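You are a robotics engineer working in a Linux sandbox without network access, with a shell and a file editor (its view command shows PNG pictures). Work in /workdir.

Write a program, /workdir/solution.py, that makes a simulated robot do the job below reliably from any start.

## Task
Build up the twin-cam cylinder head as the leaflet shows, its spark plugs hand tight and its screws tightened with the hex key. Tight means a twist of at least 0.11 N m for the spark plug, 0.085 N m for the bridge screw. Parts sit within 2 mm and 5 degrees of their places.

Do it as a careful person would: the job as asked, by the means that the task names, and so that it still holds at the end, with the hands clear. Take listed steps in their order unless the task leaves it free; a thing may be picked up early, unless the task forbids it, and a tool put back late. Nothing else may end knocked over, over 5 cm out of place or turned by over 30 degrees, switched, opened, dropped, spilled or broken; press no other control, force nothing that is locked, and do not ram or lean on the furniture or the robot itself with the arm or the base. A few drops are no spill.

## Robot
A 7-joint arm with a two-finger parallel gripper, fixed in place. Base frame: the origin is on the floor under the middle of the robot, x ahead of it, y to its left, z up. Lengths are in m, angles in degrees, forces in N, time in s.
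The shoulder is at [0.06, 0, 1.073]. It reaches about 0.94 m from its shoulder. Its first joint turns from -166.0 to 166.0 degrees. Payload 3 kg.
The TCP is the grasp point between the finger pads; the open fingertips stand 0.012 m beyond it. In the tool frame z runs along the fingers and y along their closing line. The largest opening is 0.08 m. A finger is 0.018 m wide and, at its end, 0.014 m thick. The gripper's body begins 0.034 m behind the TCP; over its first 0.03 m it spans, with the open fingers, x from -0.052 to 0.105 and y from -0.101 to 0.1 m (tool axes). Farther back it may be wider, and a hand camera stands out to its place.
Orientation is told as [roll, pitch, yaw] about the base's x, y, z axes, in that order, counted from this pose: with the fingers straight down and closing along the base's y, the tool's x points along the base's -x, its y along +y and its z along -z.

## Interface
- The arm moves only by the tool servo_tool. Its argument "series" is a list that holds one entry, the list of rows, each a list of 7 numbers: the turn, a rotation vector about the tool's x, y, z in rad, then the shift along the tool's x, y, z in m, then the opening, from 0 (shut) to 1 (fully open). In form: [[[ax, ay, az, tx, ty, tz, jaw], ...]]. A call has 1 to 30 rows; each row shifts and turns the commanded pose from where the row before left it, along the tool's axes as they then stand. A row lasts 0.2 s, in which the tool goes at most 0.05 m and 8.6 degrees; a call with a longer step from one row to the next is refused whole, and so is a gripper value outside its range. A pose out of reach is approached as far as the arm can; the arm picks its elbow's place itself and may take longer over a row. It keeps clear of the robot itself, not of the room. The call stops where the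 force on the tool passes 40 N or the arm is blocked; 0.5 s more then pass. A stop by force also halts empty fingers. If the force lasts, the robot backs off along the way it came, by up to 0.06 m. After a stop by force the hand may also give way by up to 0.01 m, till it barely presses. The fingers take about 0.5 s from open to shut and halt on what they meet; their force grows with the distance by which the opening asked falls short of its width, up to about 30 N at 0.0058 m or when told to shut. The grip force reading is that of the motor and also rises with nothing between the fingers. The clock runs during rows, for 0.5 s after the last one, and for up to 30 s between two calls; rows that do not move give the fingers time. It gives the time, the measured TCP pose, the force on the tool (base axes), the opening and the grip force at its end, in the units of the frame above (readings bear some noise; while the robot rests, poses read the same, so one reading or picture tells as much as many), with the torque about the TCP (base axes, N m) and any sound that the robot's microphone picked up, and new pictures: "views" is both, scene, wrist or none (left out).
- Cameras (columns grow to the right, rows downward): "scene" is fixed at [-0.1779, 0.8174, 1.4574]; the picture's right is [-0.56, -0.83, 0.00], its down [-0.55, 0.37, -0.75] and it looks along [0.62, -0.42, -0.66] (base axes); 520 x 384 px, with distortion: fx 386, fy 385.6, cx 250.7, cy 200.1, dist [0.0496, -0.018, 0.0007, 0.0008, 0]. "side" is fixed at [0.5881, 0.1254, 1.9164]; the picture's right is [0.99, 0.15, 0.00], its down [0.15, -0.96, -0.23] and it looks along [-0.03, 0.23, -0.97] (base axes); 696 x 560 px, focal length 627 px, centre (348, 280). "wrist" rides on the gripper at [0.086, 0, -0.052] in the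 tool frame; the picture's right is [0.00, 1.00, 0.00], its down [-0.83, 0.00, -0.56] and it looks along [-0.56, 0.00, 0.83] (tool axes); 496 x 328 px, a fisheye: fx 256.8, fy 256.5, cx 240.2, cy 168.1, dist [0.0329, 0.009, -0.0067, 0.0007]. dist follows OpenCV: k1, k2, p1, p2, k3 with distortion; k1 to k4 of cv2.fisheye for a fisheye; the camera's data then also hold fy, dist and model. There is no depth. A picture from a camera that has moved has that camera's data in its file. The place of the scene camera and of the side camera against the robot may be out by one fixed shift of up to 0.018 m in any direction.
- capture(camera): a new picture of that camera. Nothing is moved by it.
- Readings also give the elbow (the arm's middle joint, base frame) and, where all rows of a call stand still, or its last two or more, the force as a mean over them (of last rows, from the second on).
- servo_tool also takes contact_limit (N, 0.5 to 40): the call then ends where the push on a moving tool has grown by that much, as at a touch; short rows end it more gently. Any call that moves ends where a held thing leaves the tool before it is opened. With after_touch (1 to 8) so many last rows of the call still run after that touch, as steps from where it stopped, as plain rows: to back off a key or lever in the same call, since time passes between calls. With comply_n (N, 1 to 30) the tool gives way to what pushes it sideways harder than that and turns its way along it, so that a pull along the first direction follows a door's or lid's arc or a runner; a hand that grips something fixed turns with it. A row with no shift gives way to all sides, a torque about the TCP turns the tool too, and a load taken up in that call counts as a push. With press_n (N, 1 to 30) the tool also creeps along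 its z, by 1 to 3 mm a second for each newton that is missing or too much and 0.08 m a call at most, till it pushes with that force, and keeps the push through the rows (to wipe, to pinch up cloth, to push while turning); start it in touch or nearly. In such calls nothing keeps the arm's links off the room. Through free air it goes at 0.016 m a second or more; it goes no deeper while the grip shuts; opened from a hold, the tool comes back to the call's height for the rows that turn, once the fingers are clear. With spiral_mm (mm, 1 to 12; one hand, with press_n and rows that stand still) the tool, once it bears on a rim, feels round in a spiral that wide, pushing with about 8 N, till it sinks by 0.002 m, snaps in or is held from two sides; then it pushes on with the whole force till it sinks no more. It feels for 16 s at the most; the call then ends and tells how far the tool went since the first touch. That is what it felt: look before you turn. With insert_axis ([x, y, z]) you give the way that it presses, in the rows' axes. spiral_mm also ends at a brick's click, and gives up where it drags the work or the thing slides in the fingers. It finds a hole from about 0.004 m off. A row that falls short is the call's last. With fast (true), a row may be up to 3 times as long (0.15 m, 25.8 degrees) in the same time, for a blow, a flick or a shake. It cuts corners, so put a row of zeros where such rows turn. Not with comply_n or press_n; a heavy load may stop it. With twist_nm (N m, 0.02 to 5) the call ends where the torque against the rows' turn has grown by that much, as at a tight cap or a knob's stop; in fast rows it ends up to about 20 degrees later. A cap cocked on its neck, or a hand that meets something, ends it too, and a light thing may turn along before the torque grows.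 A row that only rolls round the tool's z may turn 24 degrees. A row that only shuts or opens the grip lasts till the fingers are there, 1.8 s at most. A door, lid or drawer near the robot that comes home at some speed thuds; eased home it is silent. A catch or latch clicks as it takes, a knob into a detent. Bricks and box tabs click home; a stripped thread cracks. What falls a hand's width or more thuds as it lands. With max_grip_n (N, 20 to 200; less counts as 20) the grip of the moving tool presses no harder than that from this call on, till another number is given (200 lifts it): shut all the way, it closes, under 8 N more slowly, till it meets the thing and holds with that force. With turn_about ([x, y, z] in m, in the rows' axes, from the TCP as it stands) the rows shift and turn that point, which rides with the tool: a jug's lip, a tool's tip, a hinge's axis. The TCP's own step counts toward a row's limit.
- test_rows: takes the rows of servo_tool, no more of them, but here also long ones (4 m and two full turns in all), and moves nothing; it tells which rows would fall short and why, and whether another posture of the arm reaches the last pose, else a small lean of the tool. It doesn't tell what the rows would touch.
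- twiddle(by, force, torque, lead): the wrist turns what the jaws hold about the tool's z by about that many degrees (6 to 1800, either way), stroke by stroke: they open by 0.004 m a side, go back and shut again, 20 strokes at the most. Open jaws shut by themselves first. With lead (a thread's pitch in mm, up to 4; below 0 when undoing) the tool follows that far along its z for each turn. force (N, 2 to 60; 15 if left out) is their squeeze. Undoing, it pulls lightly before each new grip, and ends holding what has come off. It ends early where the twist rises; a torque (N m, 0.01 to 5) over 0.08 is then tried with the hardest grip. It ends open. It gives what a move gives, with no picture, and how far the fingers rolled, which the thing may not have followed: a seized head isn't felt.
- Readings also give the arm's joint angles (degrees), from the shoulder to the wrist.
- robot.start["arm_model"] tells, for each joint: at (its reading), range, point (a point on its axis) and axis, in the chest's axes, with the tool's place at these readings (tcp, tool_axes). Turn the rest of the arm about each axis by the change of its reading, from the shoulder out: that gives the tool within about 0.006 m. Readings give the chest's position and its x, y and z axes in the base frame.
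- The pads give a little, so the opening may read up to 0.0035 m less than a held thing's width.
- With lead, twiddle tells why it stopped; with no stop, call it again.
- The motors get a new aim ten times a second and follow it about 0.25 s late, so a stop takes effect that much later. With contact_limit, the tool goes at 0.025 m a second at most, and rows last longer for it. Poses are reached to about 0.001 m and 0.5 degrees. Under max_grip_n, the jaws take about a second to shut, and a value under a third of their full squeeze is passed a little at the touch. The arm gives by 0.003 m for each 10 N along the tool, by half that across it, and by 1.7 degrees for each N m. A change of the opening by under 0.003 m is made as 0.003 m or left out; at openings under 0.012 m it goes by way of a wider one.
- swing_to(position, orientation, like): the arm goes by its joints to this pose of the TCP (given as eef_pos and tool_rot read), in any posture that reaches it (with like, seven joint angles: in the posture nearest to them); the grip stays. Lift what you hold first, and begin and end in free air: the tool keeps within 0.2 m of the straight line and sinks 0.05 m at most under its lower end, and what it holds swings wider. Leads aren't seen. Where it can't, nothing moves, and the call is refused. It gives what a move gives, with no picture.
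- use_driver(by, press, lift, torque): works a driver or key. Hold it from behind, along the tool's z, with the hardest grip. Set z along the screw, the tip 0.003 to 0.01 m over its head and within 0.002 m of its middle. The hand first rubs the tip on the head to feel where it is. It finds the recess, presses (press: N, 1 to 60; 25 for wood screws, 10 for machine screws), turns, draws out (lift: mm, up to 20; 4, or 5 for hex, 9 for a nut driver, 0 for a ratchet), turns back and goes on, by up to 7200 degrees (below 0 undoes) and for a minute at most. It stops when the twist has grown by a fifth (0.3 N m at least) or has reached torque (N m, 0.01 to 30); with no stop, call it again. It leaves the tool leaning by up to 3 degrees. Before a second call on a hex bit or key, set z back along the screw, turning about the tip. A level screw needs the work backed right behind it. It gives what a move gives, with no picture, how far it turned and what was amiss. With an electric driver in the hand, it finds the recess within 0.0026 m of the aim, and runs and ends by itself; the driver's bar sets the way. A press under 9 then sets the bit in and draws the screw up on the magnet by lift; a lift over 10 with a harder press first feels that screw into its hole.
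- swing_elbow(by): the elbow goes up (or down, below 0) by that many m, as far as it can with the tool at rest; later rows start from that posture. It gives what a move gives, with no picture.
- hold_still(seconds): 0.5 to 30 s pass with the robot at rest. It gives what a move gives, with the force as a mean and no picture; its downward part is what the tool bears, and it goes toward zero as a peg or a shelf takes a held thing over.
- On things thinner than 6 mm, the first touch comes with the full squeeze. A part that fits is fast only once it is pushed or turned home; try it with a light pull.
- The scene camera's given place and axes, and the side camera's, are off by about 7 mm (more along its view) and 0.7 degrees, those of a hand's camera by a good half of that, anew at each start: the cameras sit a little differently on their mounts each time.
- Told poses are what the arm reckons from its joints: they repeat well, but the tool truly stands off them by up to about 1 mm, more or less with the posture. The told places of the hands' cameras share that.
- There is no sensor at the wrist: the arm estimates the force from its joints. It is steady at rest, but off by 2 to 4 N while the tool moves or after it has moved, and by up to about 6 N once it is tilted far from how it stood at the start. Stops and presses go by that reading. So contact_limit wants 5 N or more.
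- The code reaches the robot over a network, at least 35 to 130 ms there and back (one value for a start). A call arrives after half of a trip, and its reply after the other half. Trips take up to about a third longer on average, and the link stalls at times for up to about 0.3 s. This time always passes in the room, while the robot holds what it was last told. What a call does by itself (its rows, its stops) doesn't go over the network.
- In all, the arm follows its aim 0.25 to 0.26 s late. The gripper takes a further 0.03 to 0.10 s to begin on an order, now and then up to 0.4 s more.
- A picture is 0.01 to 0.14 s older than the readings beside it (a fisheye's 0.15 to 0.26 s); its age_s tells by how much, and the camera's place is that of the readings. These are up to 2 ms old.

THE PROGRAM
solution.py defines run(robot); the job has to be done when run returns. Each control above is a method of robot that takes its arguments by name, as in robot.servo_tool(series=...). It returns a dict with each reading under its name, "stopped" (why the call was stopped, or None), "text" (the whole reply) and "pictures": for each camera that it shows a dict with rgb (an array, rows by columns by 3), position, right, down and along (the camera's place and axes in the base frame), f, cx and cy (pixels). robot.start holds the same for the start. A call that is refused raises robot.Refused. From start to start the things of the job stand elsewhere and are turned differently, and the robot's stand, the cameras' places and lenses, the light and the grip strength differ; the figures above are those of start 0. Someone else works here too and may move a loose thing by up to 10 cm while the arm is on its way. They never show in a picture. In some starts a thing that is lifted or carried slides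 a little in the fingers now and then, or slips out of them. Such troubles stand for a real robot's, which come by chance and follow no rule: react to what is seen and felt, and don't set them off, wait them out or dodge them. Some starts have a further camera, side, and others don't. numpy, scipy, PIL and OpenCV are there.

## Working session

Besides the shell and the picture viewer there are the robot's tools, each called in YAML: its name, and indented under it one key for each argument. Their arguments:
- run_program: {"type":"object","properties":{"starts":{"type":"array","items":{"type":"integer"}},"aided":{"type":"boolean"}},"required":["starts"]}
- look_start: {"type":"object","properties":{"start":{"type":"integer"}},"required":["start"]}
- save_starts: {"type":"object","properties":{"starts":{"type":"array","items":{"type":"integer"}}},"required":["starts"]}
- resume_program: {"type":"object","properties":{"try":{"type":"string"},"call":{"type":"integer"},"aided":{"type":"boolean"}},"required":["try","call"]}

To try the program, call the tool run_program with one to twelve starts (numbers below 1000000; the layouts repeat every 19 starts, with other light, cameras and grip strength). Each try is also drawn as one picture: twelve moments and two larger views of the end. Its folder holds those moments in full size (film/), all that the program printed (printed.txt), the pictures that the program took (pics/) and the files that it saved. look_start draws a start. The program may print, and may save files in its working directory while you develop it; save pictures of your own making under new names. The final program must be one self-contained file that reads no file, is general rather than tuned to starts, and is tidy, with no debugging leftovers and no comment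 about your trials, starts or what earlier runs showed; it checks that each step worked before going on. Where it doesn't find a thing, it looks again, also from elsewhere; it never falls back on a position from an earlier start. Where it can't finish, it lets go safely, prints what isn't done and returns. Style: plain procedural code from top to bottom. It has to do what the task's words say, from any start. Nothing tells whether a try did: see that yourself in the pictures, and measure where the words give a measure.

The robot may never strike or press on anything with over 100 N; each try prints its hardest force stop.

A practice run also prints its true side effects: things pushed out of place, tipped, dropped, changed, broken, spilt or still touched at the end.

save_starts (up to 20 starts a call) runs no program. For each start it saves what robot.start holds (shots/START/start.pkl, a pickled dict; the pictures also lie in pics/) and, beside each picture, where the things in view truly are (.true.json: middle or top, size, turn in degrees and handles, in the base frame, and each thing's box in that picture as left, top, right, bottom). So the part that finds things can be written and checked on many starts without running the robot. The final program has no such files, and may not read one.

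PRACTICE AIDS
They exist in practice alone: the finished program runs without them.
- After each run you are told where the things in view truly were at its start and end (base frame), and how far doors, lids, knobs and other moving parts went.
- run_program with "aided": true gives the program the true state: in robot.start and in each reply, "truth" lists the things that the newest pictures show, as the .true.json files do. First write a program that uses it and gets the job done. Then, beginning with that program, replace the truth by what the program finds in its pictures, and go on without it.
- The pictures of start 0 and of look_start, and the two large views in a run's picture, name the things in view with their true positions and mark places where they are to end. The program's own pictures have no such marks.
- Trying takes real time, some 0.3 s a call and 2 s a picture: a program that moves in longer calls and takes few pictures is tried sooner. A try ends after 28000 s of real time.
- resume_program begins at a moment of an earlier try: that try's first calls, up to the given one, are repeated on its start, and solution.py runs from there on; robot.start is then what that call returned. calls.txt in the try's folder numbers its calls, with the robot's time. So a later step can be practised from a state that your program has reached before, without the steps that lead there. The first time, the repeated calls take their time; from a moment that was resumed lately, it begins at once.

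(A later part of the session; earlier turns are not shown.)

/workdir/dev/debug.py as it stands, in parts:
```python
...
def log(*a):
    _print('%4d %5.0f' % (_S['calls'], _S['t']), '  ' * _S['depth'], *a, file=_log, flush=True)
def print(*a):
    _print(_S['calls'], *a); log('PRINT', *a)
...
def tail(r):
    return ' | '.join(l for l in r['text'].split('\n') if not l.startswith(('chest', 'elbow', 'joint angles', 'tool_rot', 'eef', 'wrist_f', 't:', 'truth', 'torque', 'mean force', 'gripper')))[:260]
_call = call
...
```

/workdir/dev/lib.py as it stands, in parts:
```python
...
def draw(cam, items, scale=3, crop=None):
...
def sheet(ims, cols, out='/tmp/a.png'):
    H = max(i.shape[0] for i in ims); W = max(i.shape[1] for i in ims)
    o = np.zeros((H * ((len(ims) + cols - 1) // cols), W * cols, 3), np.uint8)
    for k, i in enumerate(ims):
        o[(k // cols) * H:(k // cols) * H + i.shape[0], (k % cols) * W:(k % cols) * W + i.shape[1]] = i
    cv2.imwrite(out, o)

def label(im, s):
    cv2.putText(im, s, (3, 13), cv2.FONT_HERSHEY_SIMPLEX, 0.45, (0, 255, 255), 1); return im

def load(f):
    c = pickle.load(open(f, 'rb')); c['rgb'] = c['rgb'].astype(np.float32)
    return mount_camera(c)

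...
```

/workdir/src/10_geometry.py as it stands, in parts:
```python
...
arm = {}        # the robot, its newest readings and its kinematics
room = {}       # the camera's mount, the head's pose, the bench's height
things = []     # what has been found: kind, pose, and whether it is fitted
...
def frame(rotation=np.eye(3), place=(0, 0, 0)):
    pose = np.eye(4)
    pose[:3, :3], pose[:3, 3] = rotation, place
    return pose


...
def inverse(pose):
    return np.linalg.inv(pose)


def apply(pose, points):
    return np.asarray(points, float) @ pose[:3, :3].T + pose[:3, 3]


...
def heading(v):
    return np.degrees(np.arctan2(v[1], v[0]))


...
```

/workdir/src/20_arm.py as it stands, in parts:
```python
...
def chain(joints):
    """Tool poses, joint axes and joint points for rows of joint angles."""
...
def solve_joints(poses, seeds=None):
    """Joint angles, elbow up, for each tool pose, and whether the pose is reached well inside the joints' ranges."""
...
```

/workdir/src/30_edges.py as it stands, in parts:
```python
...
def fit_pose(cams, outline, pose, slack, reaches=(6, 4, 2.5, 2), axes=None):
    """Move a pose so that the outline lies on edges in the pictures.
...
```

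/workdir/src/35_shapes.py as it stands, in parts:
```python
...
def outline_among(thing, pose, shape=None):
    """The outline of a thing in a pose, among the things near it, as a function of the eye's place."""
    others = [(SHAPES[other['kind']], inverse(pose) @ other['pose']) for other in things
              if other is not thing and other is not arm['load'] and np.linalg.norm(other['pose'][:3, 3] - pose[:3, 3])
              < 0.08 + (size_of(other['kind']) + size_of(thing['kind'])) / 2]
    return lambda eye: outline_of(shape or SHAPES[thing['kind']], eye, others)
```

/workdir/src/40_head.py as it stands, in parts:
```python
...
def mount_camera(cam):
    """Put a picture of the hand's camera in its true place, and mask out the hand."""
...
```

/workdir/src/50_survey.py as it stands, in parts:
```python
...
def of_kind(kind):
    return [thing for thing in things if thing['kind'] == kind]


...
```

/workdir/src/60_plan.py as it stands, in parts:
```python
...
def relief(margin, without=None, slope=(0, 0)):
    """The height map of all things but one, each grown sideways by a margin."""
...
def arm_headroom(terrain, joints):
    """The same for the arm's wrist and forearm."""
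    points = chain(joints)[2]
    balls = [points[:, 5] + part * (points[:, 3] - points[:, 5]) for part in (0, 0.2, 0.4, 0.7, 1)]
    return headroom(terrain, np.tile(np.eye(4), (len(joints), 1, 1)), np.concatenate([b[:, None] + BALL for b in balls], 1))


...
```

run_program:
  starts: [14]
  aided: true

```text
start 14: the program ran to its end; ended at 3188 s after 1055 calls; force stops 2, the hardest at 47 N; side effects: ch key is still touched; picture: runs/025_start14/film.png
truly, at the start (base frame, m): large tappet middle [0.393, 0.581, 0.752], turned 96.0 degrees; large tappet middle [0.35, 0.314, 0.752], turned 71.0 degrees; large tappet middle [0.341, 0.741, 0.752], turned -120.0 degrees; large tappet middle [0.339, 0.528, 0.752], turned 64.0 degrees; small tappet middle [0.405, 0.7, 0.752], turned -10.0 degrees; small tappet middle [0.704, 0.561, 0.752], turned 20.0 degrees; small tappet middle [0.383, 0.419, 0.752], turned 115.0 degrees; small tappet middle [0.355, 0.625, 0.752], turned -1.0 degrees; inlet camshaft middle [0.532, 0.618, 0.776], turned -85.0 degrees; exhaust camshaft middle [0.612, 0.619, 0.776], turned -85.0 degrees; bearing bridge middle [0.394, -0.196, 0.749], turned 85.0 degrees; bearing bridge middle [0.701, -0.012, 0.749], turned 163.0 degrees; spark plug middle [0.619, 0.112, 0.75], turned -174.0 degrees; spark plug middle [0.387, 0.211, 0.75], turned 90.0 degrees; bridge screw middle [0.718, 0.235, 0.744], turned 21.0 degrees; bridge screw middle [0.481, 0.136, 0.744], turned -171.0 degrees
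truly, at the end (base frame, m): large tappet middle [0.603, 0.359, 0.819], turned 86.0 degrees; large tappet middle [0.603, 0.325, 0.819], turned -79.0 degrees; large tappet middle [0.603, 0.24, 0.819], turned -90.0 degrees; large tappet middle [0.603, 0.275, 0.819], turned 113.0 degrees; small tappet middle [0.517, 0.275, 0.819], turned 38.0 degrees; small tappet middle [0.517, 0.24, 0.819], turned 61.0 degrees; small tappet middle [0.517, 0.324, 0.819], turned -173.0 degrees; small tappet middle [0.517, 0.36, 0.819], turned -2.0 degrees; inlet camshaft middle [0.603, 0.313, 0.844], turned -90.0 degrees; exhaust camshaft middle [0.517, 0.308, 0.844], turned -90.0 degrees; bearing bridge middle [0.56, 0.212, 0.853], turned -89.0 degrees; bearing bridge middle [0.56, 0.388, 0.853], turned -90.0 degrees; spark plug middle [0.56, 0.342, 0.848], turned 86.0 degrees; spark plug middle [0.56, 0.258, 0.848], turned 175.0 degrees; bridge screw middle [0.624, 0.212, 0.853], turned 81.0 degrees; bridge screw middle [0.624, 0.388, 0.853], turned 152.0 degrees
349 Trying again: the arm did not get there: stopped in row 2: the held thing left the tool; the commanded pose is now the measured one
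664 Trying again: no exhaust cam could be taken
805 Trying again: the screw has slipped out of the fingers
891 Trying again: the fingers met something on the way to the screw
947 Trying again: the arm did not get there: None
1013 Trying again: the arm did not get there: None
1024 Trying again: the key does not go into its place
1035 Trying again: the key does not go into its place
1045 Trying again: the key does not go into its place
1055 Trying again: the key does not go into its place
1055 lse: _run(robot)
          ~~~~^^^^^^^
  File "solution.py", line 1614, in run
    build()
    ~~~~~^^
  File "solution.py", line 1608, in build
    persist(tighten_screws)
    ~~~~~~~^^^^^^^^^^^^^^^^
  File "solution.py", line 1696, in persist
    return _persist(*a)
  File "solution.py", line 1569, in persist
    raise Lost('it failed again and again')
<run_path>.Lost: it failed again and again

1055 end t=3188 cpu=164
```

View /workdir/runs/025_start14/film.png

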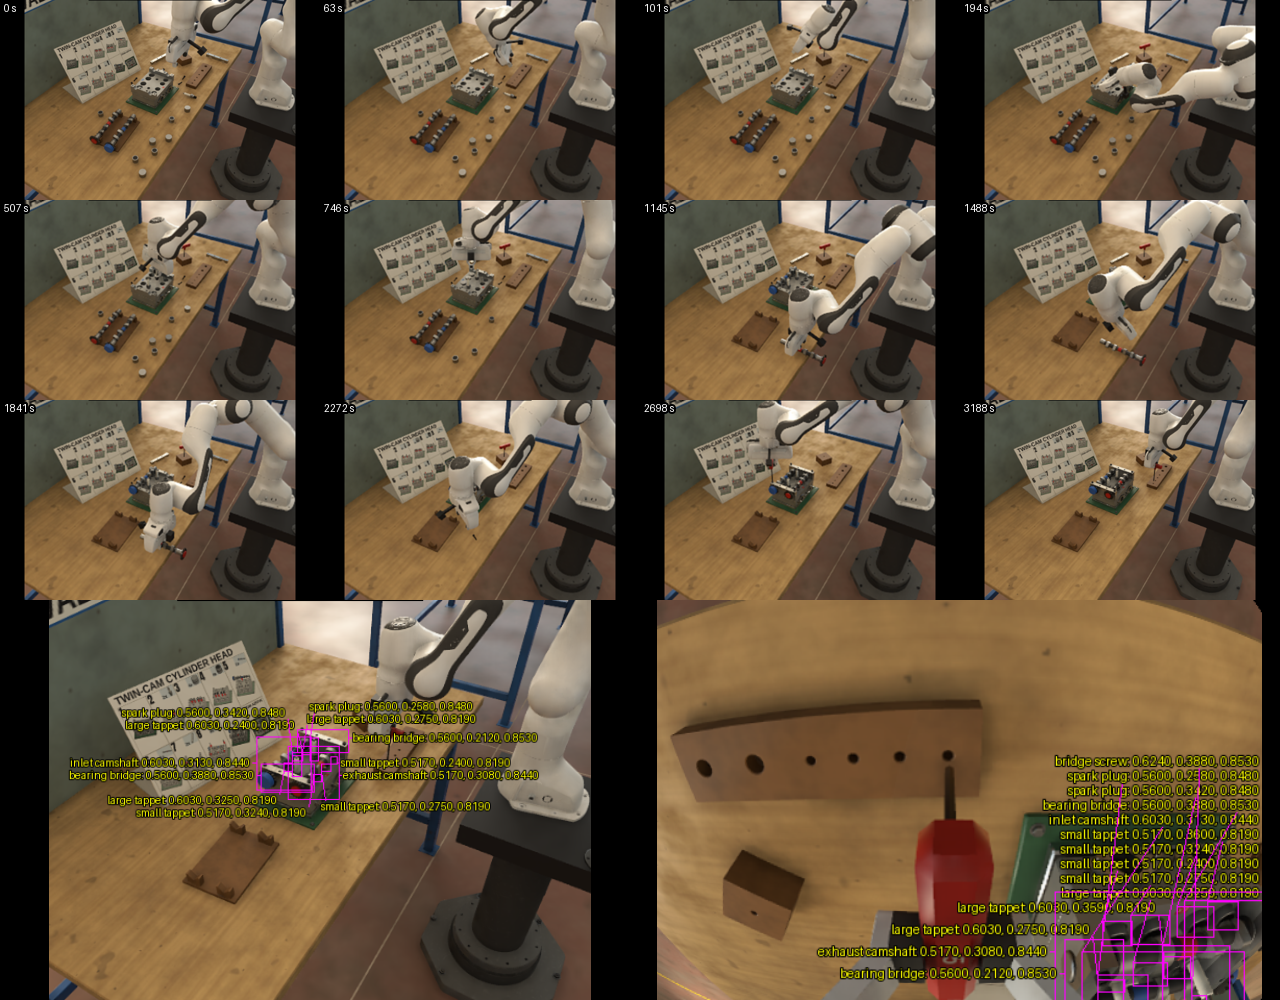

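```bash
cd /workdir/runs/025_start14; ls | grep -v "^c0\|^c1\|^cp" ; wc log.txt; awk '$1>54 && $1<215' log.txt | grep -v "best_pick\|CHECKP\|fetch" | cut -c1-190 | sed 's/  */ /g'
```

```text
calls.txt
film
film.png
log.txt
pics
printed.txt
solution.py
  846 13811 86841 log.txt
 56 134 refit -> 0.625 plug<225.4 62.9 -71.8|-0.99 -0.11 0.00> [cam56] TRUE-me [ 0.7 -0.3 0.2] tilt 90 me 90.0
 59 140 lower -> 0.0003742 <175.5 57.6 -67.9|-0.00 -0.01 -1.00> off [0.1 0.1 0.4] F [ 1.3 -2.3 1.7]
 59 140 approach -> True 
 60 141 grasp -> None grip(use 1 w 12) open 10.5
 61 142 stop_over <-194.0 -140.4 -68.5|0.00 -0.00 -1.00>
 61 142 set_down <-194.0 -140.4 -68.5|0.00 -0.00 -1.00>
 63 150 lower -> 7.632e-05 <-194.0 -140.1 -67.9|0.00 -0.00 -1.00> off [ 0.3 -0. 0.1] F [-1. -2. 4.9]
 65 153 find_again plug<-219.1 -96.7 -71.7|0.50 -0.87 -0.00>
 72 170 refit -> 0.8227 plug<-219.8 -95.7 -71.9|0.50 -0.87 0.01> [cam68 cam72 cam70] TRUE-me [-0.1 -0.6 -0.2] tilt 90 me 89.3
 72 170 refit -> 0.8005 plug<-219.7 -95.7 -71.8|0.50 -0.87 0.00> [cam68 cam72 cam70] TRUE-me [-0.1 -0.5 0.1] tilt 90 me 90.0
 72 170 search -> None missing []
 72 170 approach plug<-219.7 -95.7 -71.8|0.50 -0.87 0.00> <-193.9 -140.5 -65.3|-0.29 0.50 -0.82> 0.019 [0. 0. 1.]
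 74 176 refit -> 0.6418 plug<-219.6 -96.5 -71.8|0.50 -0.87 0.00> [cam74] TRUE-me [-0.2 0.2 0.1] tilt 90 me 90.0
 77 181 lower -> 0.0004348 <-193.8 -141.8 -64.8|-0.30 0.49 -0.82> off [-0.5 0.1 0.4] F [-0.2 -1.5 2.5]
 77 181 approach -> True 
 78 183 grasp -> None grip(use 0 w 12) open 10.9
 79 184 insert <-43.1 -6.4 45.7|0.14 0.81 -0.57> 0.006
 82 193 slide -> 0.0005511 cam82 TRUE-me [-0.1 0.2 -0.1] tilt 1 me 0.1
 87 200 * servo_tool <-42.7 -6.7 47.3|0.15 0.80 -0.58> F [ 1.6 -3.5 3.4] opening: 0.0109 | joints allow a turn about the tool's z of: [100.0, -350.0] | stopped in row 7: the force
 87 200 lower -> 0.001162 <-42.7 -6.7 47.3|0.15 0.80 -0.58> off [ 0.1 -0.5 1.2] F [ 1.6 -3.5 3.4]
 89 203 tighten_plug plug<-41.3 -0.0 -4.8|-0.00 0.00 1.00> <-42.0 0.0 -12.0|0.00 0.00 1.00>
 92 213 lower -> 0.001176 <-42.1 1.0 53.2|0.00 -0.00 -1.00> off [1. 0.1 1.2] F [ 0.1 -1. 1.4]
 93 273 * twiddle <-42.2 -0.0 49.5|0.02 -0.01 -1.00> F [-0.2 -1.2 1.3] opening: 0.0201 | fingers rolled: 1080.0 | strokes: 7
 94 339 * twiddle <-38.4 2.5 47.9|0.01 -0.00 -1.00> F [-0.6 -1.3 0.2] opening: 0.0205 | fingers rolled: 852.0 | strokes: 7 | stopped: the twist at the wrist rose to the torque asked
 98 344 refit -> 0.5588 plug<-42.0 -0.1 -11.3|0.00 0.00 1.00> [cam98] TRUE-me [ 0.3 -0.3 -0.2] tilt 0 me 0.1
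 98 344 sits -> True 
 98 344 tighten_plug -> True 
 98 344 install plug <42.0 0.0 -12.0|0.00 0.00 1.00> 0.006 0.006
 98 344 approach plug<88.2 -211.1 -71.4|0.01 1.00 0.00> <88.5 -152.1 -65.4|0.00 0.00 -1.00> 0.019 [0. 0. 1.]
 100 350 refit -> 0.625 plug<88.4 -211.4 -71.3|0.01 1.00 0.00> [cam100] TRUE-me [ 0.5 0.1 -0.3] tilt 90 me 90.0
 103 355 lower -> -0.0004496 <88.6 -152.2 -65.7|0.00 -0.00 -1.00> off [ 0.2 0.1 -0.4] F [ 0.5 -2.1 0.4]
 103 355 approach -> True 
 104 357 grasp -> None grip(use 1 w 12) open 10.9
 105 358 stop_over <220.0 91.0 -66.0|0.00 0.00 -1.00>
 105 358 set_down <220.0 91.0 -66.0|0.00 0.00 -1.00>
 107 364 lower -> 0.0005763 <219.6 91.3 -64.9|0.01 -0.00 -1.00> off [0.3 0.5 0.6] F [-1.6 -2.4 0.1]
 109 367 find_again plug<219.5 32.1 -70.5|0.00 1.00 0.00>
 117 389 refit -> 0.7935 plug<219.5 32.4 -71.9|-0.00 1.00 0.02> [cam112 cam117 cam114] TRUE-me [-0. 0.2 -0.3] tilt 90 me 89.1
 117 389 refit -> 0.7733 plug<219.5 32.4 -71.8|-0.00 1.00 0.00> [cam112 cam117 cam114] TRUE-me [-0.1 0.2 0.1] tilt 90 me 90.0
 117 389 search -> None missing []
 117 389 approach plug<219.5 32.4 -71.8|-0.00 1.00 0.00> <219.4 84.1 -65.2|0.00 -0.57 -0.82> 0.019 [0. 0. 1.]
 119 395 refit -> 0.6519 plug<219.1 33.1 -71.7|0.00 1.00 0.00> [cam119] TRUE-me [ 0.2 -0.5 0.1] tilt 90 me 90.0
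 122 401 lower -> -0.0003346 <218.6 84.6 -65.5|0.00 -0.57 -0.82> off [-0.2 0.5 -0.3] F [-0.1 -1.4 1.1]
 122 401 approach -> True 
 123 402 grasp -> None grip(use 0 w 12) open 10.9
 124 403 insert <48.4 -1.1 45.7|-0.81 0.14 -0.57> 0.006
 126 410 slide -> 0.002417 cam126 TRUE-me [-0. -0.1 -1.1] tilt 0 me 0.1
 130 415 * servo_tool <48.2 -1.4 47.7|-0.81 0.15 -0.58> F [ 0.8 -1.2 2.3] opening: 0.0109 | joints allow a turn about the tool's z of: [260.0, -60.0] | stopped in row 7: the force 
 131 417 * servo_tool <48.2 -1.4 47.7|-0.81 0.15 -0.58> F [ 0.5 -1.4 2.6] opening: 0.0109 | joints allow a turn about the tool's z of: [260.0, -60.0] | stopped in row 2: the force 
 131 417 lower -> 0.002185 <48.2 -1.4 47.7|-0.81 0.15 -0.58> off [-0.4 -0.1 2.2] F [ 0.5 -1.4 2.6]
 132 434 * servo_tool <48.1 -1.7 47.7|-0.80 0.19 -0.57> F [ -8.4 -11.8 9.8] opening: 0.0109 | joints allow a turn about the tool's z of: [260.0, -60.0] | the tool went since the fir
 135 438 tighten_plug plug<42.0 -0.3 -3.8|0.00 -0.00 1.00> <42.0 0.0 -12.0|0.00 0.00 1.00>
 138 446 lower -> -2.368e-05 <42.2 0.3 52.0|-0.00 0.00 -1.00> off [ 0.3 -0.2 -0. ] F [-0.2 -2.5 1.9]
 139 507 * twiddle <42.5 -0.8 48.1|-0.01 -0.01 -1.00> F [ 1.7 -2.3 -0.2] opening: 0.0198 | fingers rolled: 1080.0 | strokes: 7
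 140 571 * twiddle <42.6 -0.5 45.9|-0.00 -0.01 -1.00> F [ 1.5 -0.9 1.7] opening: 0.0201 | fingers rolled: 760.0 | strokes: 7 | stopped: the twist at the wrist rose to the torque aske
 144 576 refit -> 0.75 plug<42.2 -0.0 -11.3|0.00 0.00 1.00> [cam144] TRUE-me [ 0.1 -0.3 -0.3] tilt 0 me 0.0
 144 576 sits -> True 
 144 576 tighten_plug -> True 
 144 576 install large tappet <-59.5 43.0 -14.6|0.00 0.00 1.00> 0.004 0.0106
 144 576 approach large tappet<-280.8 -167.2 -82.1|0.00 0.00 1.00> <-281.3 -167.2 -57.0|0.17 -0.00 -0.98> 0.037 [0. 0. 1.]
 146 582 refit -> 0.85 large tappet<-281.2 -167.3 -82.0|0.00 0.00 1.00> [cam146] TRUE-me [0.3 0.3 0.4] tilt 0 me 0.0
 149 587 lower -> -0.0003246 <-281.5 -168.0 -57.2|0.17 -0.00 -0.99> off [-0.7 -0.2 -0.3] F [ 0.9 -0.2 2.5]
 149 587 approach -> True 
 150 589 grasp -> None grip(use 0 w 30) open 28.8
 151 590 insert <-60.0 43.1 14.5|0.17 -0.03 -0.98> 0.0106
 153 595 slide -> 0.0001486 cam153 TRUE-me [0.8 0.2 0.7] tilt 0 me 0.1
 156 599 lower -> 0.0002204 <-59.7 43.0 14.4|0.17 -0.03 -0.99> off [-0.1 -0.1 0.2] F [ 0. -2.1 0.7]
 158 602 press_home large tappet<-59.4 42.9 -10.4|0.00 -0.00 1.00> <-59.5 43.0 -14.6|0.00 0.00 1.00>
 162 609 * servo_tool <-56.2 38.8 23.5|0.20 -0.17 -0.96> F [-0.6 -2.8 3.1] opening: 0.0 | joints allow a turn about the tool's z of: [160.0, -210.0] | stopped in row 10: the force 
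 163 611 * servo_tool <-56.3 38.9 23.7|0.20 -0.17 -0.97> F [ 0.2 -1.8 0.4] opening: 0.0 | joints allow a turn about the tool's z of: [160.0, -210.0] | stopped in row 3: the force o
 163 611 lower -> 0.003356 <-56.3 38.9 23.7|0.20 -0.17 -0.97> off [-0.5 1.1 3.4] F [ 0.2 -1.8 0.4]
 164 612 press_home -> True 
 164 612 install large tappet <-24.5 43.0 -14.6|0.00 0.00 1.00> 0.004 0.0106
 164 612 approach large tappet<-14.2 -209.7 -81.6|0.00 -0.00 1.00> <-15.2 -209.3 -55.6|0.32 -0.12 -0.94> 0.037 [0. 0. 1.]
 167 618 refit -> 0.8812 large tappet<-14.0 -209.6 -81.6|0.00 -0.00 1.00> [cam167] TRUE-me [ 0. -0.6 -0. ] tilt 0 me 0.0
 170 624 lower -> -0.0009816 <-15.9 -209.3 -56.5|0.32 -0.12 -0.94> off [ 0. 1. -1.] F [-1.9 -2. 0.4]
 170 624 approach -> True 
 171 625 grasp -> None grip(use 0 w 30) open 28.5
 172 626 insert <-23.5 43.2 15.5|-0.34 -0.06 -0.94> 0.0106
 174 633 slide -> 0.000255 cam174 TRUE-me [ 0.1 0.5 -0.7] tilt 0 me 0.2
 177 637 * servo_tool <-22.2 43.3 24.0|-0.33 -0.06 -0.94> F [-1.3 -2.8 0.1] opening: 0.0285 | joints allow a turn about the tool's z of: [50.0, -350.0] | stopped in row 4: the forc
 178 639 lower -> 0.0005037 <-22.6 43.0 15.0|-0.33 -0.06 -0.94> off [-0.3 0. 0.5] F [ 0.2 -0.7 1.3]
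 180 642 press_home large tappet<-24.5 42.7 -10.1|-0.00 -0.00 1.00> <-24.5 43.0 -14.6|0.00 0.00 1.00>
 185 652 * servo_tool <-24.3 42.6 21.6|-0.00 0.00 -1.00> F [ 0.5 -1.4 2.2] opening: 0.0 | joints allow a turn about the tool's z of: [120.0, -270.0] | stopped in row 3: the force o
 185 652 lower -> 0.003176 <-24.3 42.6 21.6|-0.00 0.00 -1.00> off [-0.4 -0.2 3.2] F [ 0.5 -1.4 2.2]
 186 653 press_home -> True 
 186 653 install large tappet <24.5 43.0 -14.6|0.00 0.00 1.00> 0.004 0.0106
 186 653 approach large tappet<-228.5 -220.8 -81.7|0.00 -0.00 1.00> <-229.0 -219.9 -55.6|0.17 -0.30 -0.94> 0.037 [0. 0. 1.]
 189 660 refit -> 0.9074 large tappet<-228.3 -220.5 -81.7|0.00 -0.00 1.00> [cam189] TRUE-me [ 0.3 -0.6 0. ] tilt 0 me 0.0
 192 665 lower -> -0.001022 <-228.1 -219.3 -56.6|0.18 -0.30 -0.94> off [ 0.3 -0.6 -1. ] F [-0.3 -2.9 1.7]
 192 665 approach -> True 
 193 667 grasp -> None grip(use 0 w 30) open 28.8
 194 668 insert <23.5 43.2 15.5|0.34 -0.06 -0.94> 0.0106
 196 673 slide -> 0.003075 cam196 TRUE-me [ 0.5 -0.2 -0.4] tilt 0 me 0.3
 201 679 * servo_tool <23.4 43.3 23.6|0.34 -0.06 -0.94> F [-0.1 -2.8 -0.1] opening: 0.0288 | joints allow a turn about the tool's z of: [200.0, -190.0] | stopped in row 4: the force
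 202 681 lower -> 0.000547 <23.8 43.0 15.0|0.33 -0.06 -0.94> off [-0.2 -0.3 0.5] F [-2.1 -3.2 2.3]
 204 684 press_home large tappet<24.6 42.9 -10.1|0.00 -0.00 1.00> <24.5 43.0 -14.6|0.00 0.00 1.00>
 208 693 * servo_tool <24.1 43.3 21.4|0.00 0.00 -1.00> F [-1.1 -2.6 1.2] opening: 0.0 | joints allow a turn about the tool's z of: [120.0, -280.0] | stopped in row 10: the force on
 209 694 lower -> 0.002976 <24.1 43.4 21.4|-0.00 -0.00 -1.00> off [0.4 0.4 3. ] F [-1.7 -3.2 5.6]
 210 695 press_home -> True 
 210 695 install large tappet <59.5 43.0 -14.6|0.00 0.00 1.00> 0.004 0.0106
 210 695 approach large tappet<-441.4 -218.3 -82.2|0.00 -0.00 1.00> <-440.9 -218.5 -57.1|-0.16 0.06 -0.98> 0.037 [0. 0. 1.]
 214 708 refit -> 0.85 large tappet<-441.5 -218.8 -82.2|0.00 -0.00 1.00> [cam214] TRUE-me [ 0.5 -0.1 0.5] tilt 0 me 0.0
```

```bash
cd /workdir; sed -i "s/'mean force', 'gripper')))\[:260\]/'mean force', 'gripper', 'joints allow', 'opening'))).replace('the force on the tool', 'force')[:200]/" dev/debug.py
cat > dev/lg <<'E'
#!/bin/bash
# lg run from to [grep -v pattern]
awk -v a=$2 -v b=$3 '$1>=a && $1<=b' /workdir/runs/$1*/log.txt | grep -v "CHECKP\|fetch\|approach -> True\|search -> None missing \[\]\|set_down\|\* servo_tool.*stopped in row [0-9]*: \(the \)\?force${4:+\\|$4}" | sed 's/joints allow[^|]*| //; s/  */ /g; s/0\.00/0/g; s/-0 /0 /g; s/1\.00/1/g; s/\[0\. 0\. 1\.\]//; s/ F \[[^]]*\]//' | cut -c1-${W:-170}
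E
chmod +x dev/lg; dev/lg 025 325 440 "refit.*cam[0-9]* cam"
```

```text
 325 924 lower -> 02956 <55.2 -39.4 23.3|-0.20 0.17 -0.97> off [-0. -0. 3.]
 326 925 press_home -> True 
 326 925 install inlet cam <-0.0 43.0 22.5|0 0 1> 0 0.011
 326 925 best_pick -> {cost=0.86 thing=inlet cam<-304.0 -26.4 -45.8|0 -0.01 1> number=119 tool=<-308.0 -26.4 -42.9|0.01 -0.10 -1> way=} 
 326 925 approach inlet cam<-304.0 -26.4 -45.8|0 -0.01 1> <-308.0 -26.4 -42.9|0.01 -0.10 -1> 0.0246 
 329 931 refit -> 0.6056 inlet cam<-304.3 -26.7 -45.8|0 -0.01 1> [cam329] TRUE-me [-0.2 -0.1 0.2] tilt 0 me 0.5
 332 937 lower -> -001663 <-307.9 -26.9 -43.0|0.01 -0.10 -1> off [-0.1 -0.4 -0.2]
 333 938 grasp -> None grip(use 0 w 18) open 17.4
 334 940 insert <-4.0 43.3 25.5|0 -0.10 -0.99> 0.011
 336 944 slide -> 00578 cam336 TRUE-me [0.8 0.2 0.1] tilt 0 me 0.2
 338 948 lower -> 01273 <-3.4 43.2 26.6|-0.01 -0.11 -0.99> off [-0.1 -0.2 1.3]
 342 952 refit -> 0.767 inlet cam<-0.6 42.7 22.4|0.01 0 1> [cam342] TRUE-me [ 1.3 -0. -0.1] tilt 1 me 0.4
 342 952 sits -> True 
 342 952 install exhaust cam <0.0 -43.0 22.5|0 0 1> 0 0.011
 342 952 best_pick -> {cost=2.089 thing=exhaust cam<-310.4 53.1 -45.5|0 -0.03 1> number=5 tool=<-314.4 52.1 -42.6|-0.01 0.24 -0.97> way=} 
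 342 952 approach exhaust cam<-310.4 53.1 -45.5|0 -0.03 1> <-314.4 52.1 -42.6|-0.01 0.24 -0.97> 0.0246 
 344 957 refit -> 0.5652 exhaust cam<-310.4 52.8 -45.5|0 -0.03 1> [cam344] TRUE-me [-1.2 -0.3 -0.1] tilt 0 me 1.9
 347 964 lower -> -01249 <-313.9 52.0 -43.8|-0.01 0.24 -0.97> off [ 0.2 -0.5 -1.2]
 348 965 grasp -> None grip(use 0 w 18) open 17.0
 349 966 * servo_tool <-314.6 52.6 -17.8|-0.01 0.24 -0.97> opening: 0.0 | stopped in row 2: the held thing left the tool; the commanded pose is now the measured one
 349 966 PRINT Trying again: the arm did not get there: stopped in row 2: the held thing left the tool; the commanded pose is now the measured one
 349 966 find_again exhaust cam<-311.1 53.3 -19.5|0 -0.03 1>
 350 968 * servo_tool <-314.3 52.4 11.1|-0.01 0.24 -0.97> opening: 0.0 | stopped in row 1: the held thing left the tool; the commanded pose is now the measured one
 352 974 * swing_to <-285.4 22.9 258.8|-0.43 0.38 -0.82> opening: 0.0
 359 990 install exhaust cam <0.0 -43.0 22.5|0 0 1> 0 0.011
 359 990 best_pick -> {cost=inf} 
 359 990 best_pick -> {cost=15.47 thing=exhaust cam<-310.4 54.8 -46.4|-0.05 0.61 0.79> number=134 tool=<-313.6 54.3 -43.5|-0.26 0.05 -0.96> way=} 
 359 990 approach exhaust cam<-310.4 54.8 -46.4|-0.05 0.61 0.79> <-313.6 54.3 -43.5|-0.26 0.05 -0.96> 0.0246 
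 362 1003 refit -> 0.5424 exhaust cam<-310.3 54.5 -46.1|-0.04 0.61 0.79> [cam362] TRUE-me [-0.3 -0. -0.5] tilt 37 me 38.0
 365 1009 lower -> -002703 <-313.5 54.1 -43.5|-0.26 0.05 -0.96> off [ 0. -0. -0.3]
 366 1010 grasp -> None grip(use 0 w 18) open 17.4
 367 1011 stop_over <-299.7 -223.0 -60.9|-0.10 -0.33 -0.94>
 369 1018 lower -> -001234 <-299.4 -223.3 -60.5|-0.10 -0.33 -0.94> off [-0.3 -0.3 -0.1]
 371 1021 find_again exhaust cam<-299.6 -220.3 -63.4|-0.59 0.06 0.81>
 379 1044 best_pick -> {cost=inf} 
 379 1044 best_pick -> {cost=10.72 thing=exhaust cam<-302.1 -220.2 -69.2|-0.71 -0.01 0.70> number=14 tool=<-302.2 -224.2 -66.3|0.06 0 -1> way=} 
 379 1044 approach exhaust cam<-302.1 -220.2 -69.2|-0.71 -0.01 0.70> <-302.2 -224.2 -66.3|0.06 0 -1> 0.0246 
 381 1051 refit -> 0.5993 exhaust cam<-301.8 -220.5 -69.1|-0.71 -0.01 0.70> [cam381] TRUE-me [-0.3 -0.4 -0.6] tilt 45 me 45.4
 384 1057 lower -> 006428 <-302.2 -224.1 -65.4|0.06 0 -1> off [0.4 0.2 0.6]
 385 1058 grasp -> None grip(use 0 w 18) open 17.0
 386 1060 stop_over <-299.7 -223.8 -60.7|-0.10 -0.07 -0.99>
 388 1064 lower -> 00221 <-300.1 -224.1 -60.0|-0.11 -0.07 -0.99> off [-0.3 0.4 0.2]
 390 1066 find_again exhaust cam<-300.5 -220.7 -63.9|-0.59 0.06 0.81>
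 398 1090 best_pick -> {cost=inf} 
 398 1090 best_pick -> {cost=10.75 thing=exhaust cam<-301.8 -221.0 -69.4|-0.72 0.01 0.70> number=14 tool=<-302.1 -225.0 -66.5|0.07 0 -1> way=} 
 398 1090 approach exhaust cam<-301.8 -221.0 -69.4|-0.72 0.01 0.70> <-302.1 -225.0 -66.5|0.07 0 -1> 0.0246 
 400 1097 refit -> 0.5455 exhaust cam<-301.5 -220.9 -69.2|-0.72 0.01 0.70> [cam400] TRUE-me [-0.4 -1. -0.4] tilt 45 me 45.8
 403 1103 lower -> 00805 <-302.3 -224.6 -65.4|0.06 0 -1> off [0.3 0.5 0.8]
 404 1104 grasp -> None grip(use 0 w 18) open 17.0
 405 1105 stop_over <-299.7 -223.8 -60.7|-0.10 -0.07 -0.99>
 407 1110 lower -> 00521 <-300.5 -224.1 -59.7|-0.10 -0.07 -0.99> off [-0.3 0.8 0.5]
 409 1112 find_again exhaust cam<-300.8 -220.7 -63.8|-0.59 0.06 0.81>
 417 1136 best_pick -> {cost=inf} 
 417 1136 best_pick -> {cost=10.64 thing=exhaust cam<-303.0 -221.4 -69.4|-0.70 0 0.71> number=14 tool=<-303.2 -225.4 -66.4|0.04 0 -1> way=} 
 417 1136 approach exhaust cam<-303.0 -221.4 -69.4|-0.70 0 0.71> <-303.2 -225.4 -66.4|0.04 0 -1> 0.0246 
 419 1143 refit -> 0.529 exhaust cam<-302.7 -221.3 -69.2|-0.70 0 0.71> [cam419] TRUE-me [-0.3 -1.6 -0.4] tilt 45 me 44.4
 422 1149 lower -> 003799 <-302.9 -225.2 -65.8|0.04 0 -1> off [0.1 0.1 0.4]
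 423 1150 grasp -> None grip(use 0 w 18) open 17.0
 424 1152 stop_over <-299.7 -223.8 -60.7|-0.10 -0.07 -0.99>
 426 1158 lower -> 00121 <-299.8 -222.6 -60.1|-0.10 -0.07 -0.99> off [1.2 0.1 0.1]
 428 1160 find_again exhaust cam<-300.1 -218.9 -63.8|-0.59 0.06 0.81>
 436 1184 best_pick -> {cost=inf} 
 436 1184 best_pick -> {cost=10.68 thing=exhaust cam<-302.5 -220.0 -69.5|-0.71 -0.01 0.71> number=14 tool=<-302.6 -224.0 -66.5|0.05 0 -1> way=} 
 436 1184 approach exhaust cam<-302.5 -220.0 -69.5|-0.71 -0.01 0.71> <-302.6 -224.0 -66.5|0.05 0 -1> 0.0246 
 438 1191 refit -> 0.5436 exhaust cam<-302.0 -219.8 -69.2|-0.71 -0.01 0.71> [cam438] TRUE-me [ 0. -1.1 -0.4] tilt 45 me 44.9
```

```bash
cd /workdir; sed -i "s/s\/0\\\\.00\/0\/g; s\/-0 \/0 \/g; s\/1\\\\.00\/1\/g;/s\/-\\\\?0\\\\.00\\\\([ >]\\\\)\/0\\\\1\/g; s\/1\\\\.00\\\\([ >]\\\\)\/1\\\\1\/g;/" dev/lg; tail -1 dev/lg | cut -c150-; W=150 dev/lg 025 695 1060 "refit.*cam[0-9]* cam\|best_pick\|lower -> -\?0.000\|lower -> .*e-0\|approach\|install\|stop_over\|^ *File\|^ *~\|^ *[a-z]"
```

```text
servo_tool.*stopped in row [0-9]*: \(the \)\?force${4:+\\|$4}" | sed 's/joints allow[^|]*| //; s/  */ /g; s/-\?0\.00\([ >]\)/0\1/g; s/1\.00\([ >]\)/1\1/g; s/\[0\. 0\. 1\.\]//; s/ F \[[^]]*\]//' | cut -c1-${W:-170}
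 703 1831 refit -> 0.5106 exhaust cam<-302.1 -220.1 -69.3|-0.74 -0.01 0.67> [cam703] TRUE-me [ 1. -0.8 -0.4] tilt 45 me 47.9
 707 1838 grasp -> None grip(use 0 w 18) open 17.0
 712 1847 find_again exhaust cam<-299.1 -219.1 -64.3|-0.59 0.06 0.81>
 721 1870 refit -> 0.5217 exhaust cam<-297.2 -220.2 -69.6|-0.46 0.02 0.89> [cam721] TRUE-me [ 0.4 -0.7 -0. ] tilt 27 me 27.7
 725 1877 grasp -> None grip(use 0 w 18) open 17.4
 726 1878 insert <-4.0 -44.2 25.2|0 0.41 -0.91> 0.011
 728 1883 slide -> 0.0008802 cam728 TRUE-me [-0.1 -0.1 0.5] tilt 1 me 0.1
 737 1896 refit -> 0.6752 exhaust cam<-0.2 -43.2 22.6|0.01 0 1> [cam737] TRUE-me [ 0.6 -0. -0.3] tilt 20 me 0.4
 737 1896 sits -> True 
 739 1901 refit -> 0.8446 bridge<312.1 140.6 -81.2|0 0 1> [cam739] TRUE-me [ 0.3 -0.2 -0.5] tilt 0 me 0.1
 743 1908 grasp -> None grip(use 0 w 18) open 17.7
 744 1909 insert <-88.0 0.0 38.0|0 0 -1> 0.0085
 746 1915 slide -> 0.0001978 cam746 TRUE-me [ 0.2 0.2 -0.4] tilt 0 me 0.1
 751 1923 press_home bridge<-87.9 -0.5 23.4|0 0 1> <-88.0 0.0 22.5|0 0 1>
 756 1933 lower -> 0.003476 <-87.8 -0.5 53.0|0 0 -1> off [-0.5 -0.2 3.5]
 757 1934 press_home -> True 
 760 1943 refit -> 0.8287 bridge<495.6 -166.1 -81.5|0 0 1> [cam760] TRUE-me [ 0.5 -0.6 -0.1] tilt 0 me 0.1
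 764 1950 grasp -> None grip(use 0 w 18) open 17.7
 765 1951 insert <88.0 -0.0 38.0|0 0 -1> 0.0085
 767 1959 slide -> 0.0009287 cam767 TRUE-me [-0.1 0.5 -1.7] tilt 0 me 0.3
 772 1967 lower -> 0.001856 <88.3 -0.9 39.8|0.01 0 -1> off [-0.3 -0.3 1.9]
 774 1969 press_home bridge<88.4 -0.3 24.4|-0.01 0 1> <88.0 -0.0 22.5|0 0 1>
 779 1979 lower -> 0.003476 <88.3 -0.2 53.0|0 0 -1> off [-0.2 -0.3 3.5]
 780 1981 press_home -> True 
 784 1991 refit -> 0.9688 screw<202.9 -73.9 -79.3|0.99 0.02 0.10> [cam784] TRUE-me [-53.9 -5.8 0.1] tilt 84 me 84.0
 788 1999 grasp -> None grip(use 0 w 10) open 8.7
 789 2000 insert <-88.0 -75.1 59.1|0 0.82 -0.57> 0.0108
 791 2007 slide -> 0.0004792 cam791 TRUE-me [ 251.9 -14.5 -156.1] tilt 84 me 0.3
 797 2016 refit -> 1 screw<-87.8 -65.4 22.2|0 0.01 1> [cam797] TRUE-me [ 252. -14.1 -115.1] tilt 84 me 0.4
 797 2016 sits -> False 
 799 2025 refit -> 0.8596 screw<178.3 -82.6 -79.3|-0.97 0.20 0.10> [cam799] TRUE-me [0.8 0.2 0. ] tilt 84 me 84.0
 803 2032 grasp -> None grip(use 1 w 10) open 8.7
 805 2034 * servo_tool <146.4 -75.9 68.5|-0.10 0.02 -1> opening: 0.0 | stopped in row 4: the held thing left the tool; the commanded pose is now the m
 805 2034 PRINT Trying again: the screw has slipped out of the fingers
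 805 2034 find_again screw<172.4 -81.6 57.5|-0.97 0.21 0.10>
 814 2059 refit -> 0.8929 screw<164.9 -73.7 -79.5|-0.84 0.53 0.10> [cam814] TRUE-me [ 1.1 -0.9 0.3] tilt 84 me 84.0
 818 2066 grasp -> None grip(use 1 w 24) open 8.4
 823 2078 find_again screw<-249.2 -175.7 -78.4|0 0.99 0.11>
 833 2106 refit -> 0.9636 screw<-244.4 -174.8 -79.4|-0.42 0.90 0.10> [cam833] TRUE-me [ 0.8 -1.1 0.2] tilt 84 me 84.0
 837 2113 grasp -> None grip(use 0 w 10) open 8.7
 838 2114 insert <-84.3 74.3 59.5|-0.24 -0.66 -0.71> 0.0108
 840 2121 slide -> 0.0007066 cam840 TRUE-me [ 0.5 -0.2 -0.6] tilt 1 me 0.2
 849 2133 refit -> 0.8235 screw<-88.5 63.1 21.5|0 0 1> [cam849] TRUE-me [0.8 0.6 0.6] tilt 0 me 0.1
 849 2133 sits -> True 
 852 2145 refit -> 0.9107 screw<7.4 138.7 -79.4|0.74 0.67 0.10> [cam852] TRUE-me [46.8 8.7 0.2] tilt 84 me 84.0
 856 2152 grasp -> None grip(use 1 w 17) open 4.3
 861 2163 find_again screw<-250.4 -175.7 -78.3|0 1 0.10>
 871 2191 refit -> 0.9286 screw<-247.6 -174.1 -79.5|-0.28 0.95 0.10> [cam871] TRUE-me [164.2 223.3 115.3] tilt 0 me 84.0
 875 2198 grasp -> None grip(use 0 w 10) open 8.4
 876 2199 insert <98.8 -65.9 59.5|-0.70 0.12 -0.71> 0.0108
 878 2205 slide -> 0.0003951 cam878 TRUE-me [-175.1 127.6 -41. ] tilt 0 me 0.2
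 884 2214 refit -> 0.8846 screw<86.3 -64.0 21.4|0 0 1> [cam884] TRUE-me [-174. 127.8 0.7] tilt 0 me 0.2
 884 2214 sits -> True 
 886 2222 refit -> 0.9259 screw<49.5 157.6 -79.4|0.99 0.01 0.10> [cam886] TRUE-me [ 0.7 -0.2 0.1] tilt 84 me 84.0
 890 2229 * servo_tool <62.1 164.4 -60.9|0.02 0.24 -0.97> opening: 0.0381 | the forearm leant on something, up to 45 N | hardest press of base, trunk 
 890 2229 lower -> 0.005892 <62.1 164.4 -60.9|0.02 0.24 -0.97> off [2.6 2.8 5.9]
 891 2231 PRINT Trying again: the fingers met something on the way to the screw
 894 2241 refit -> 0.9524 screw<49.7 158.0 -79.4|0.99 0 0.10> [cam894] TRUE-me [ 0.5 -0.4 0.1] tilt 84 me 84.0
 898 2248 grasp -> None grip(use 1 w 31) open 29.8
 903 2260 find_again screw<-257.2 -173.4 -79.1|0.50 0.86 0.11>
 913 2287 refit -> 0.9455 screw<-256.8 -173.5 -79.5|0.50 0.86 0.10> [cam913] TRUE-me [ 0.1 -0.6 0.3] tilt 84 me 84.0
 917 2294 grasp -> None grip(use 0 w 10) open 8.7
 918 2295 insert <98.8 62.1 59.5|-0.70 0.12 -0.71> 0.0108
 920 2302 slide -> 0.000128 cam920 TRUE-me [-1.2 -0. -0.2] tilt 3 me 0.4
 926 2309 lower -> 0.01143 <99.0 61.8 70.4|-0.70 0.12 -0.71> off [-0.2 0.4 11.4]
 927 2316 * servo_tool <99.4 59.5 55.8|-0.69 0.13 -0.71> opening: 0.0084 | the tool went since the first touch: [-0.0024, -0.0002, -0.0144] | hardest 
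 931 2321 refit -> 0.9615 screw<86.6 64.3 21.5|0 0 1> [cam931] TRUE-me [ 1.7 -0.7 0.6] tilt 0 me 0.1
 931 2321 sits -> True 
 931 2321 tighten_screws
 933 2325 refit -> 0.7841 key<368.2 0.4 31.1|-0.01 0 1> [cam933] 
 937 2332 grasp -> None grip(use 0 w 16) open 16.7
 938 2334 tighten_screw screw<-88.0 -64.0 20.7|0 0 1>
 940 2339 slide -> 0.00169 cam940 
 943 2399 * use_driver <-87.5 -63.8 157.7|0 -0.01 -1> opening: 0.017 | hardest press of base, trunk or arm so far: 45 N | stops so far: 2, the hardest
 944 2449 * use_driver <-87.8 -64.1 154.5|0 -0.01 -1> opening: 0.017 | hardest press of base, trunk or arm so far: 45 N | stops so far: 2, the hardest
 945 2494 * use_driver <-87.9 -64.3 146.1|0.01 -0.01 -1> opening: 0.017 | hardest press of base, trunk or arm so far: 45 N | stops so far: 2, the hard
 947 2496 PRINT Trying again: the arm did not get there: None
 947 2496 insert <179.9 -145.2 30.9|0 0 -1> 0.011
 950 2507 slide -> 0.001923 cam950 
 956 2515 lower -> 0.01084 <180.1 -146.1 41.3|0 0 -1> off [-0.6 0.1 10.8]
 957 2522 * servo_tool <176.5 -144.3 29.0|0 -0.01 -1> opening: 0.017 | the tool went since the first touch: [0.0013, 0.0036, -0.0121] | hardest press 
 966 2541 tighten_screws
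 968 2545 refit -> 0.7347 key<173.9 -140.8 28.3|-0.08 0.08 0.99> [cam968] 
 972 2553 grasp -> None grip(use 0 w 16) open 17.0
 973 2554 tighten_screw screw<-88.0 -64.0 20.7|0 0 1>
 975 2558 slide -> 0.001611 cam975 
 980 2584 * use_driver <-89.3 -65.1 146.4|0.01 0.01 -1> opening: 0.017 | hardest press of base, trunk or arm so far: 45 N | stops so far: 2, the harde
 981 2586 tighten_screw screw<-88.0 64.0 20.7|0 0 1>
 983 2589 slide -> 0.0007573 cam983 
 987 2652 * use_driver <-88.8 63.9 157.0|0.01 -0.01 -1> opening: 0.017 | hardest press of base, trunk or arm so far: 45 N | stops so far: 2, the harde
 988 2698 * use_driver <-85.2 63.3 154.0|0 0.01 -1> opening: 0.017 | hardest press of base, trunk or arm so far: 45 N | stops so far: 2, the hardest a
 989 2745 * use_driver <-87.3 63.4 151.7|0.01 0 -1> opening: 0.017 | hardest press of base, trunk or arm so far: 45 N | stops so far: 2, the hardest a
 990 2754 * use_driver <-87.6 64.0 146.0|0 0 -1> opening: 0.017 | hardest press of base, trunk or arm so far: 45 N | stops so far: 2, the hardest at 4
 991 2755 tighten_screw screw<88.0 -64.0 20.7|0 0 1>
 993 2759 slide -> 0.000771 cam993 
 998 2822 * use_driver <87.7 -65.1 156.3|0.01 0 -1> opening: 0.017 | hardest press of base, trunk or arm so far: 45 N | stops so far: 2, the hardest a
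 999 2870 * use_driver <88.4 -65.0 153.6|0.01 0 -1> opening: 0.017 | hardest press of base, trunk or arm so far: 45 N | stops so far: 2, the hardest a
1000 2908 * use_driver <88.0 -64.7 145.2|0.01 0.01 -1> opening: 0.017 | hardest press of base, trunk or arm so far: 45 N | stops so far: 2, the hardes
1001 2909 tighten_screw screw<88.0 64.0 20.7|0 0 1>
1003 2914 slide -> 0.001342 cam1003 
1008 2975 * use_driver <90.7 60.4 160.7|0 0 -1> opening: 0.017 | hardest press of base, trunk or arm so far: 45 N | stops so far: 2, the hardest at 40
1009 3025 * use_driver <88.3 63.6 153.1|0.01 0 -1> opening: 0.017 | hardest press of base, trunk or arm so far: 45 N | stops so far: 2, the hardest at
1010 3072 * use_driver <88.5 63.2 151.3|0 -0.01 -1> opening: 0.017 | hardest press of base, trunk or arm so far: 45 N | stops so far: 2, the hardest a
1011 3081 * use_driver <88.1 62.9 144.6|0 0.01 -1> opening: 0.017 | hardest press of base, trunk or arm so far: 45 N | stops so far: 2, the hardest at
1013 3083 PRINT Trying again: the arm did not get there: None
1013 3083 insert <239.9 -145.2 30.7|0 0 -1> 0.011
1016 3093 slide -> 0.001909 cam1016 
1022 3101 lower -> 0.01749 <239.1 -143.2 48.4|0 0 -1> off [ 2. 0.7 17.5]
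1023 3107 * servo_tool <239.1 -147.0 36.4|0 -0.01 -1> opening: 0.0161 | the tool went since the first touch: [-0.0039, 0.0, -0.0121] | hardest press o
1024 3108 PRINT Trying again: the key does not go into its place
1024 3108 insert <179.9 -145.2 30.9|0 0 -1> 0.011
1027 3122 slide -> 0.0007698 cam1027 
1033 3130 lower -> 0.0169 <180.2 -145.8 48.0|0 0 -1> off [-0.6 -0.4 16.9]
1034 3134 * servo_tool <180.3 -147.8 36.1|0 0 -1> opening: 0.0161 | the tool went since the first touch: [-0.0023, 0.0, -0.012] | hardest press of bas
1035 3135 PRINT Trying again: the key does not go into its place
1035 3135 insert <179.9 -145.2 30.9|0 0 -1> 0.011
1037 3143 slide -> 0.0007694 cam1037 
1043 3150 lower -> 0.0166 <179.3 -145.3 47.7|-0.01 0 -1> off [ 0.1 0.6 16.6]
1044 3168 * servo_tool <176.9 -144.8 47.7|-0.01 0 -1> opening: 0.0161 | the tool went since the first touch: [0.0003, 0.0028, 0.0] | hardest press of 
1045 3169 PRINT Trying again: the key does not go into its place
1045 3169 insert <179.9 -145.2 30.9|0 0 -1> 0.011
1047 3173 slide -> 0.001686 cam1047 
1053 3180 lower -> 0.0163 <179.5 -145.3 47.4|-0.01 0.01 -1> off [ 0.1 0.4 16.3]
1054 3187 * servo_tool <178.6 -148.2 35.5|0 -0.01 -1> opening: 0.0161 | the tool went since the first touch: [-0.0032, 0.0006, -0.0117] | hardest pres
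1055 3188 PRINT Trying again: the key does not go into its place
1055 3188 Traceback (most recent call last):
1055 3188 PRINT lse: _run(robot)
1055 3188 PRINT end t=3188 cpu=164
```

```bash
cd /workdir; export OMP_NUM_THREADS=1 OPENBLAS_NUM_THREADS=1; sed -i "s/'joints allow', 'opening')/'joints allow', 'opening', 'hardest press', 'stops so far')/" dev/debug.py
cat >> dev/lib.py <<'E'

def state(run, n):
    """the picture of call n of a run, with the program's state then"""
    d = glob.glob('/workdir/runs/%s*' % run)[0]
    cam, (a, r, t), truth = pickle.load(open(d + '/c%04d.pkl' % n, 'rb'))
    arm.update(a); room.clear(); room.update(r); things[:] = t
    f = sorted(glob.glob(d + '/pics/*_wrist.png'), key=lambda s: int(s.split('/')[-1].split('_')[0]))
    f = [x for x in f if int(x.split('/')[-1].split('_')[0]) == n]
    cam['rgb'] = cv2.imread(f[0])[:, :, ::-1].astype(np.float32); cam['truth'] = truth
    return mount_camera(cam)
E
cd dev; cat > t17.py <<'E'
from lib import *
ims=[]
for n in (126,196,767,920,728,940,1016,1027):
    cam=state('025',n); t=arm['load']; pose=cam['tool']@arm['held']
    m=outline_among(t,pose)(apply(inverse(pose),cam['pose'][:3,3]))
    seen, share = fit_pose([cam], outline_among(t, pose), pose, (0.003, 0.0003, 0.003, 0.5, 5, 0.5), (9, 6, 4, 2), cam['tool'])
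    ims.append(label(draw(cam,[(apply(pose,m[::2,:3]),(0,255,0)),(apply(seen,m[1::2,:3]),(0,0,255))],2,(400,440)),'%d %.2f'%(n,share)))
sheet(ims,4)
cam=state('025',886); print(arm['joints'])
g=room['head']@frame(inverse(room['head'])[:3,:3]@arm['pose'][:3,:3],(0.0621,0.1644,-0.0609))
for s in (None,[arm['joints']]):
    j=solve_joints([g],s)[0]; print(j.round(),arm_headroom(relief(0.004),j),(apply(inverse(room['head']),chain(j)[2][0][[3,5,6]])*1000).round(), (inverse(room['head'])[:3,:3]@chain(j)[1][0][5]).round(2))
print([(t['kind'],(inverse(room['head'])@t['pose'])[:3,3].round(3),round(heading((inverse(room['head'])@t['pose'])[:3,0]))) for t in of_kind('leaflet')])
print(arm['model'])
E
python3 t17.py; grep -A0 "^ 94[5-7]\|^101[123]" ../runs/025_start14/log.txt | cut -c1-330
```

```text
 945  2494      * use_driver <-87.9 -64.3 146.1|0.01 -0.01 -1.00> F [ 1.4 -1.9  1.8] opening: 0.017 | hardest press of base, trunk or arm so far: 45 N | stops so far: 2, the hardest at 40 N | turned: 907.0 | stopped: the twist has grown
 947  2496  PRINT Trying again: the arm did not get there: None
 947  2496  stop_over <179.9 -145.2 30.9|-0.00 -0.00 -1.00>
 947  2496    insert <179.9 -145.2 30.9|-0.00 -0.00 -1.00> 0.011
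--
1011  3081      * use_driver <88.1 62.9 144.6|0.00 0.01 -1.00> F [ 2.8 -1.2  0.4] opening: 0.017 | hardest press of base, trunk or arm so far: 45 N | stops so far: 2, the hardest at 40 N | turned: 8.0 | stopped: the twist has grown
1013  3083  PRINT Trying again: the arm did not get there: None
1013  3083  stop_over <239.9 -145.2 30.7|-0.00 -0.00 -1.00>
1013  3083    insert <239.9 -145.2 30.7|-0.00 -0.00 -1.00> 0.011Traceback (most recent call last):
  File "/workdir/dev/t17.py", line 4, in <module>
    cam=state('025',n); t=arm['load']; pose=cam['tool']@arm['held']
  File "/workdir/dev/lib.py", line 79, in state
    cam['rgb'] = cv2.imread(f[0])[:, :, ::-1].astype(np.float32); cam['truth'] = truth
                            ~^^^
IndexError: list index out of range
```

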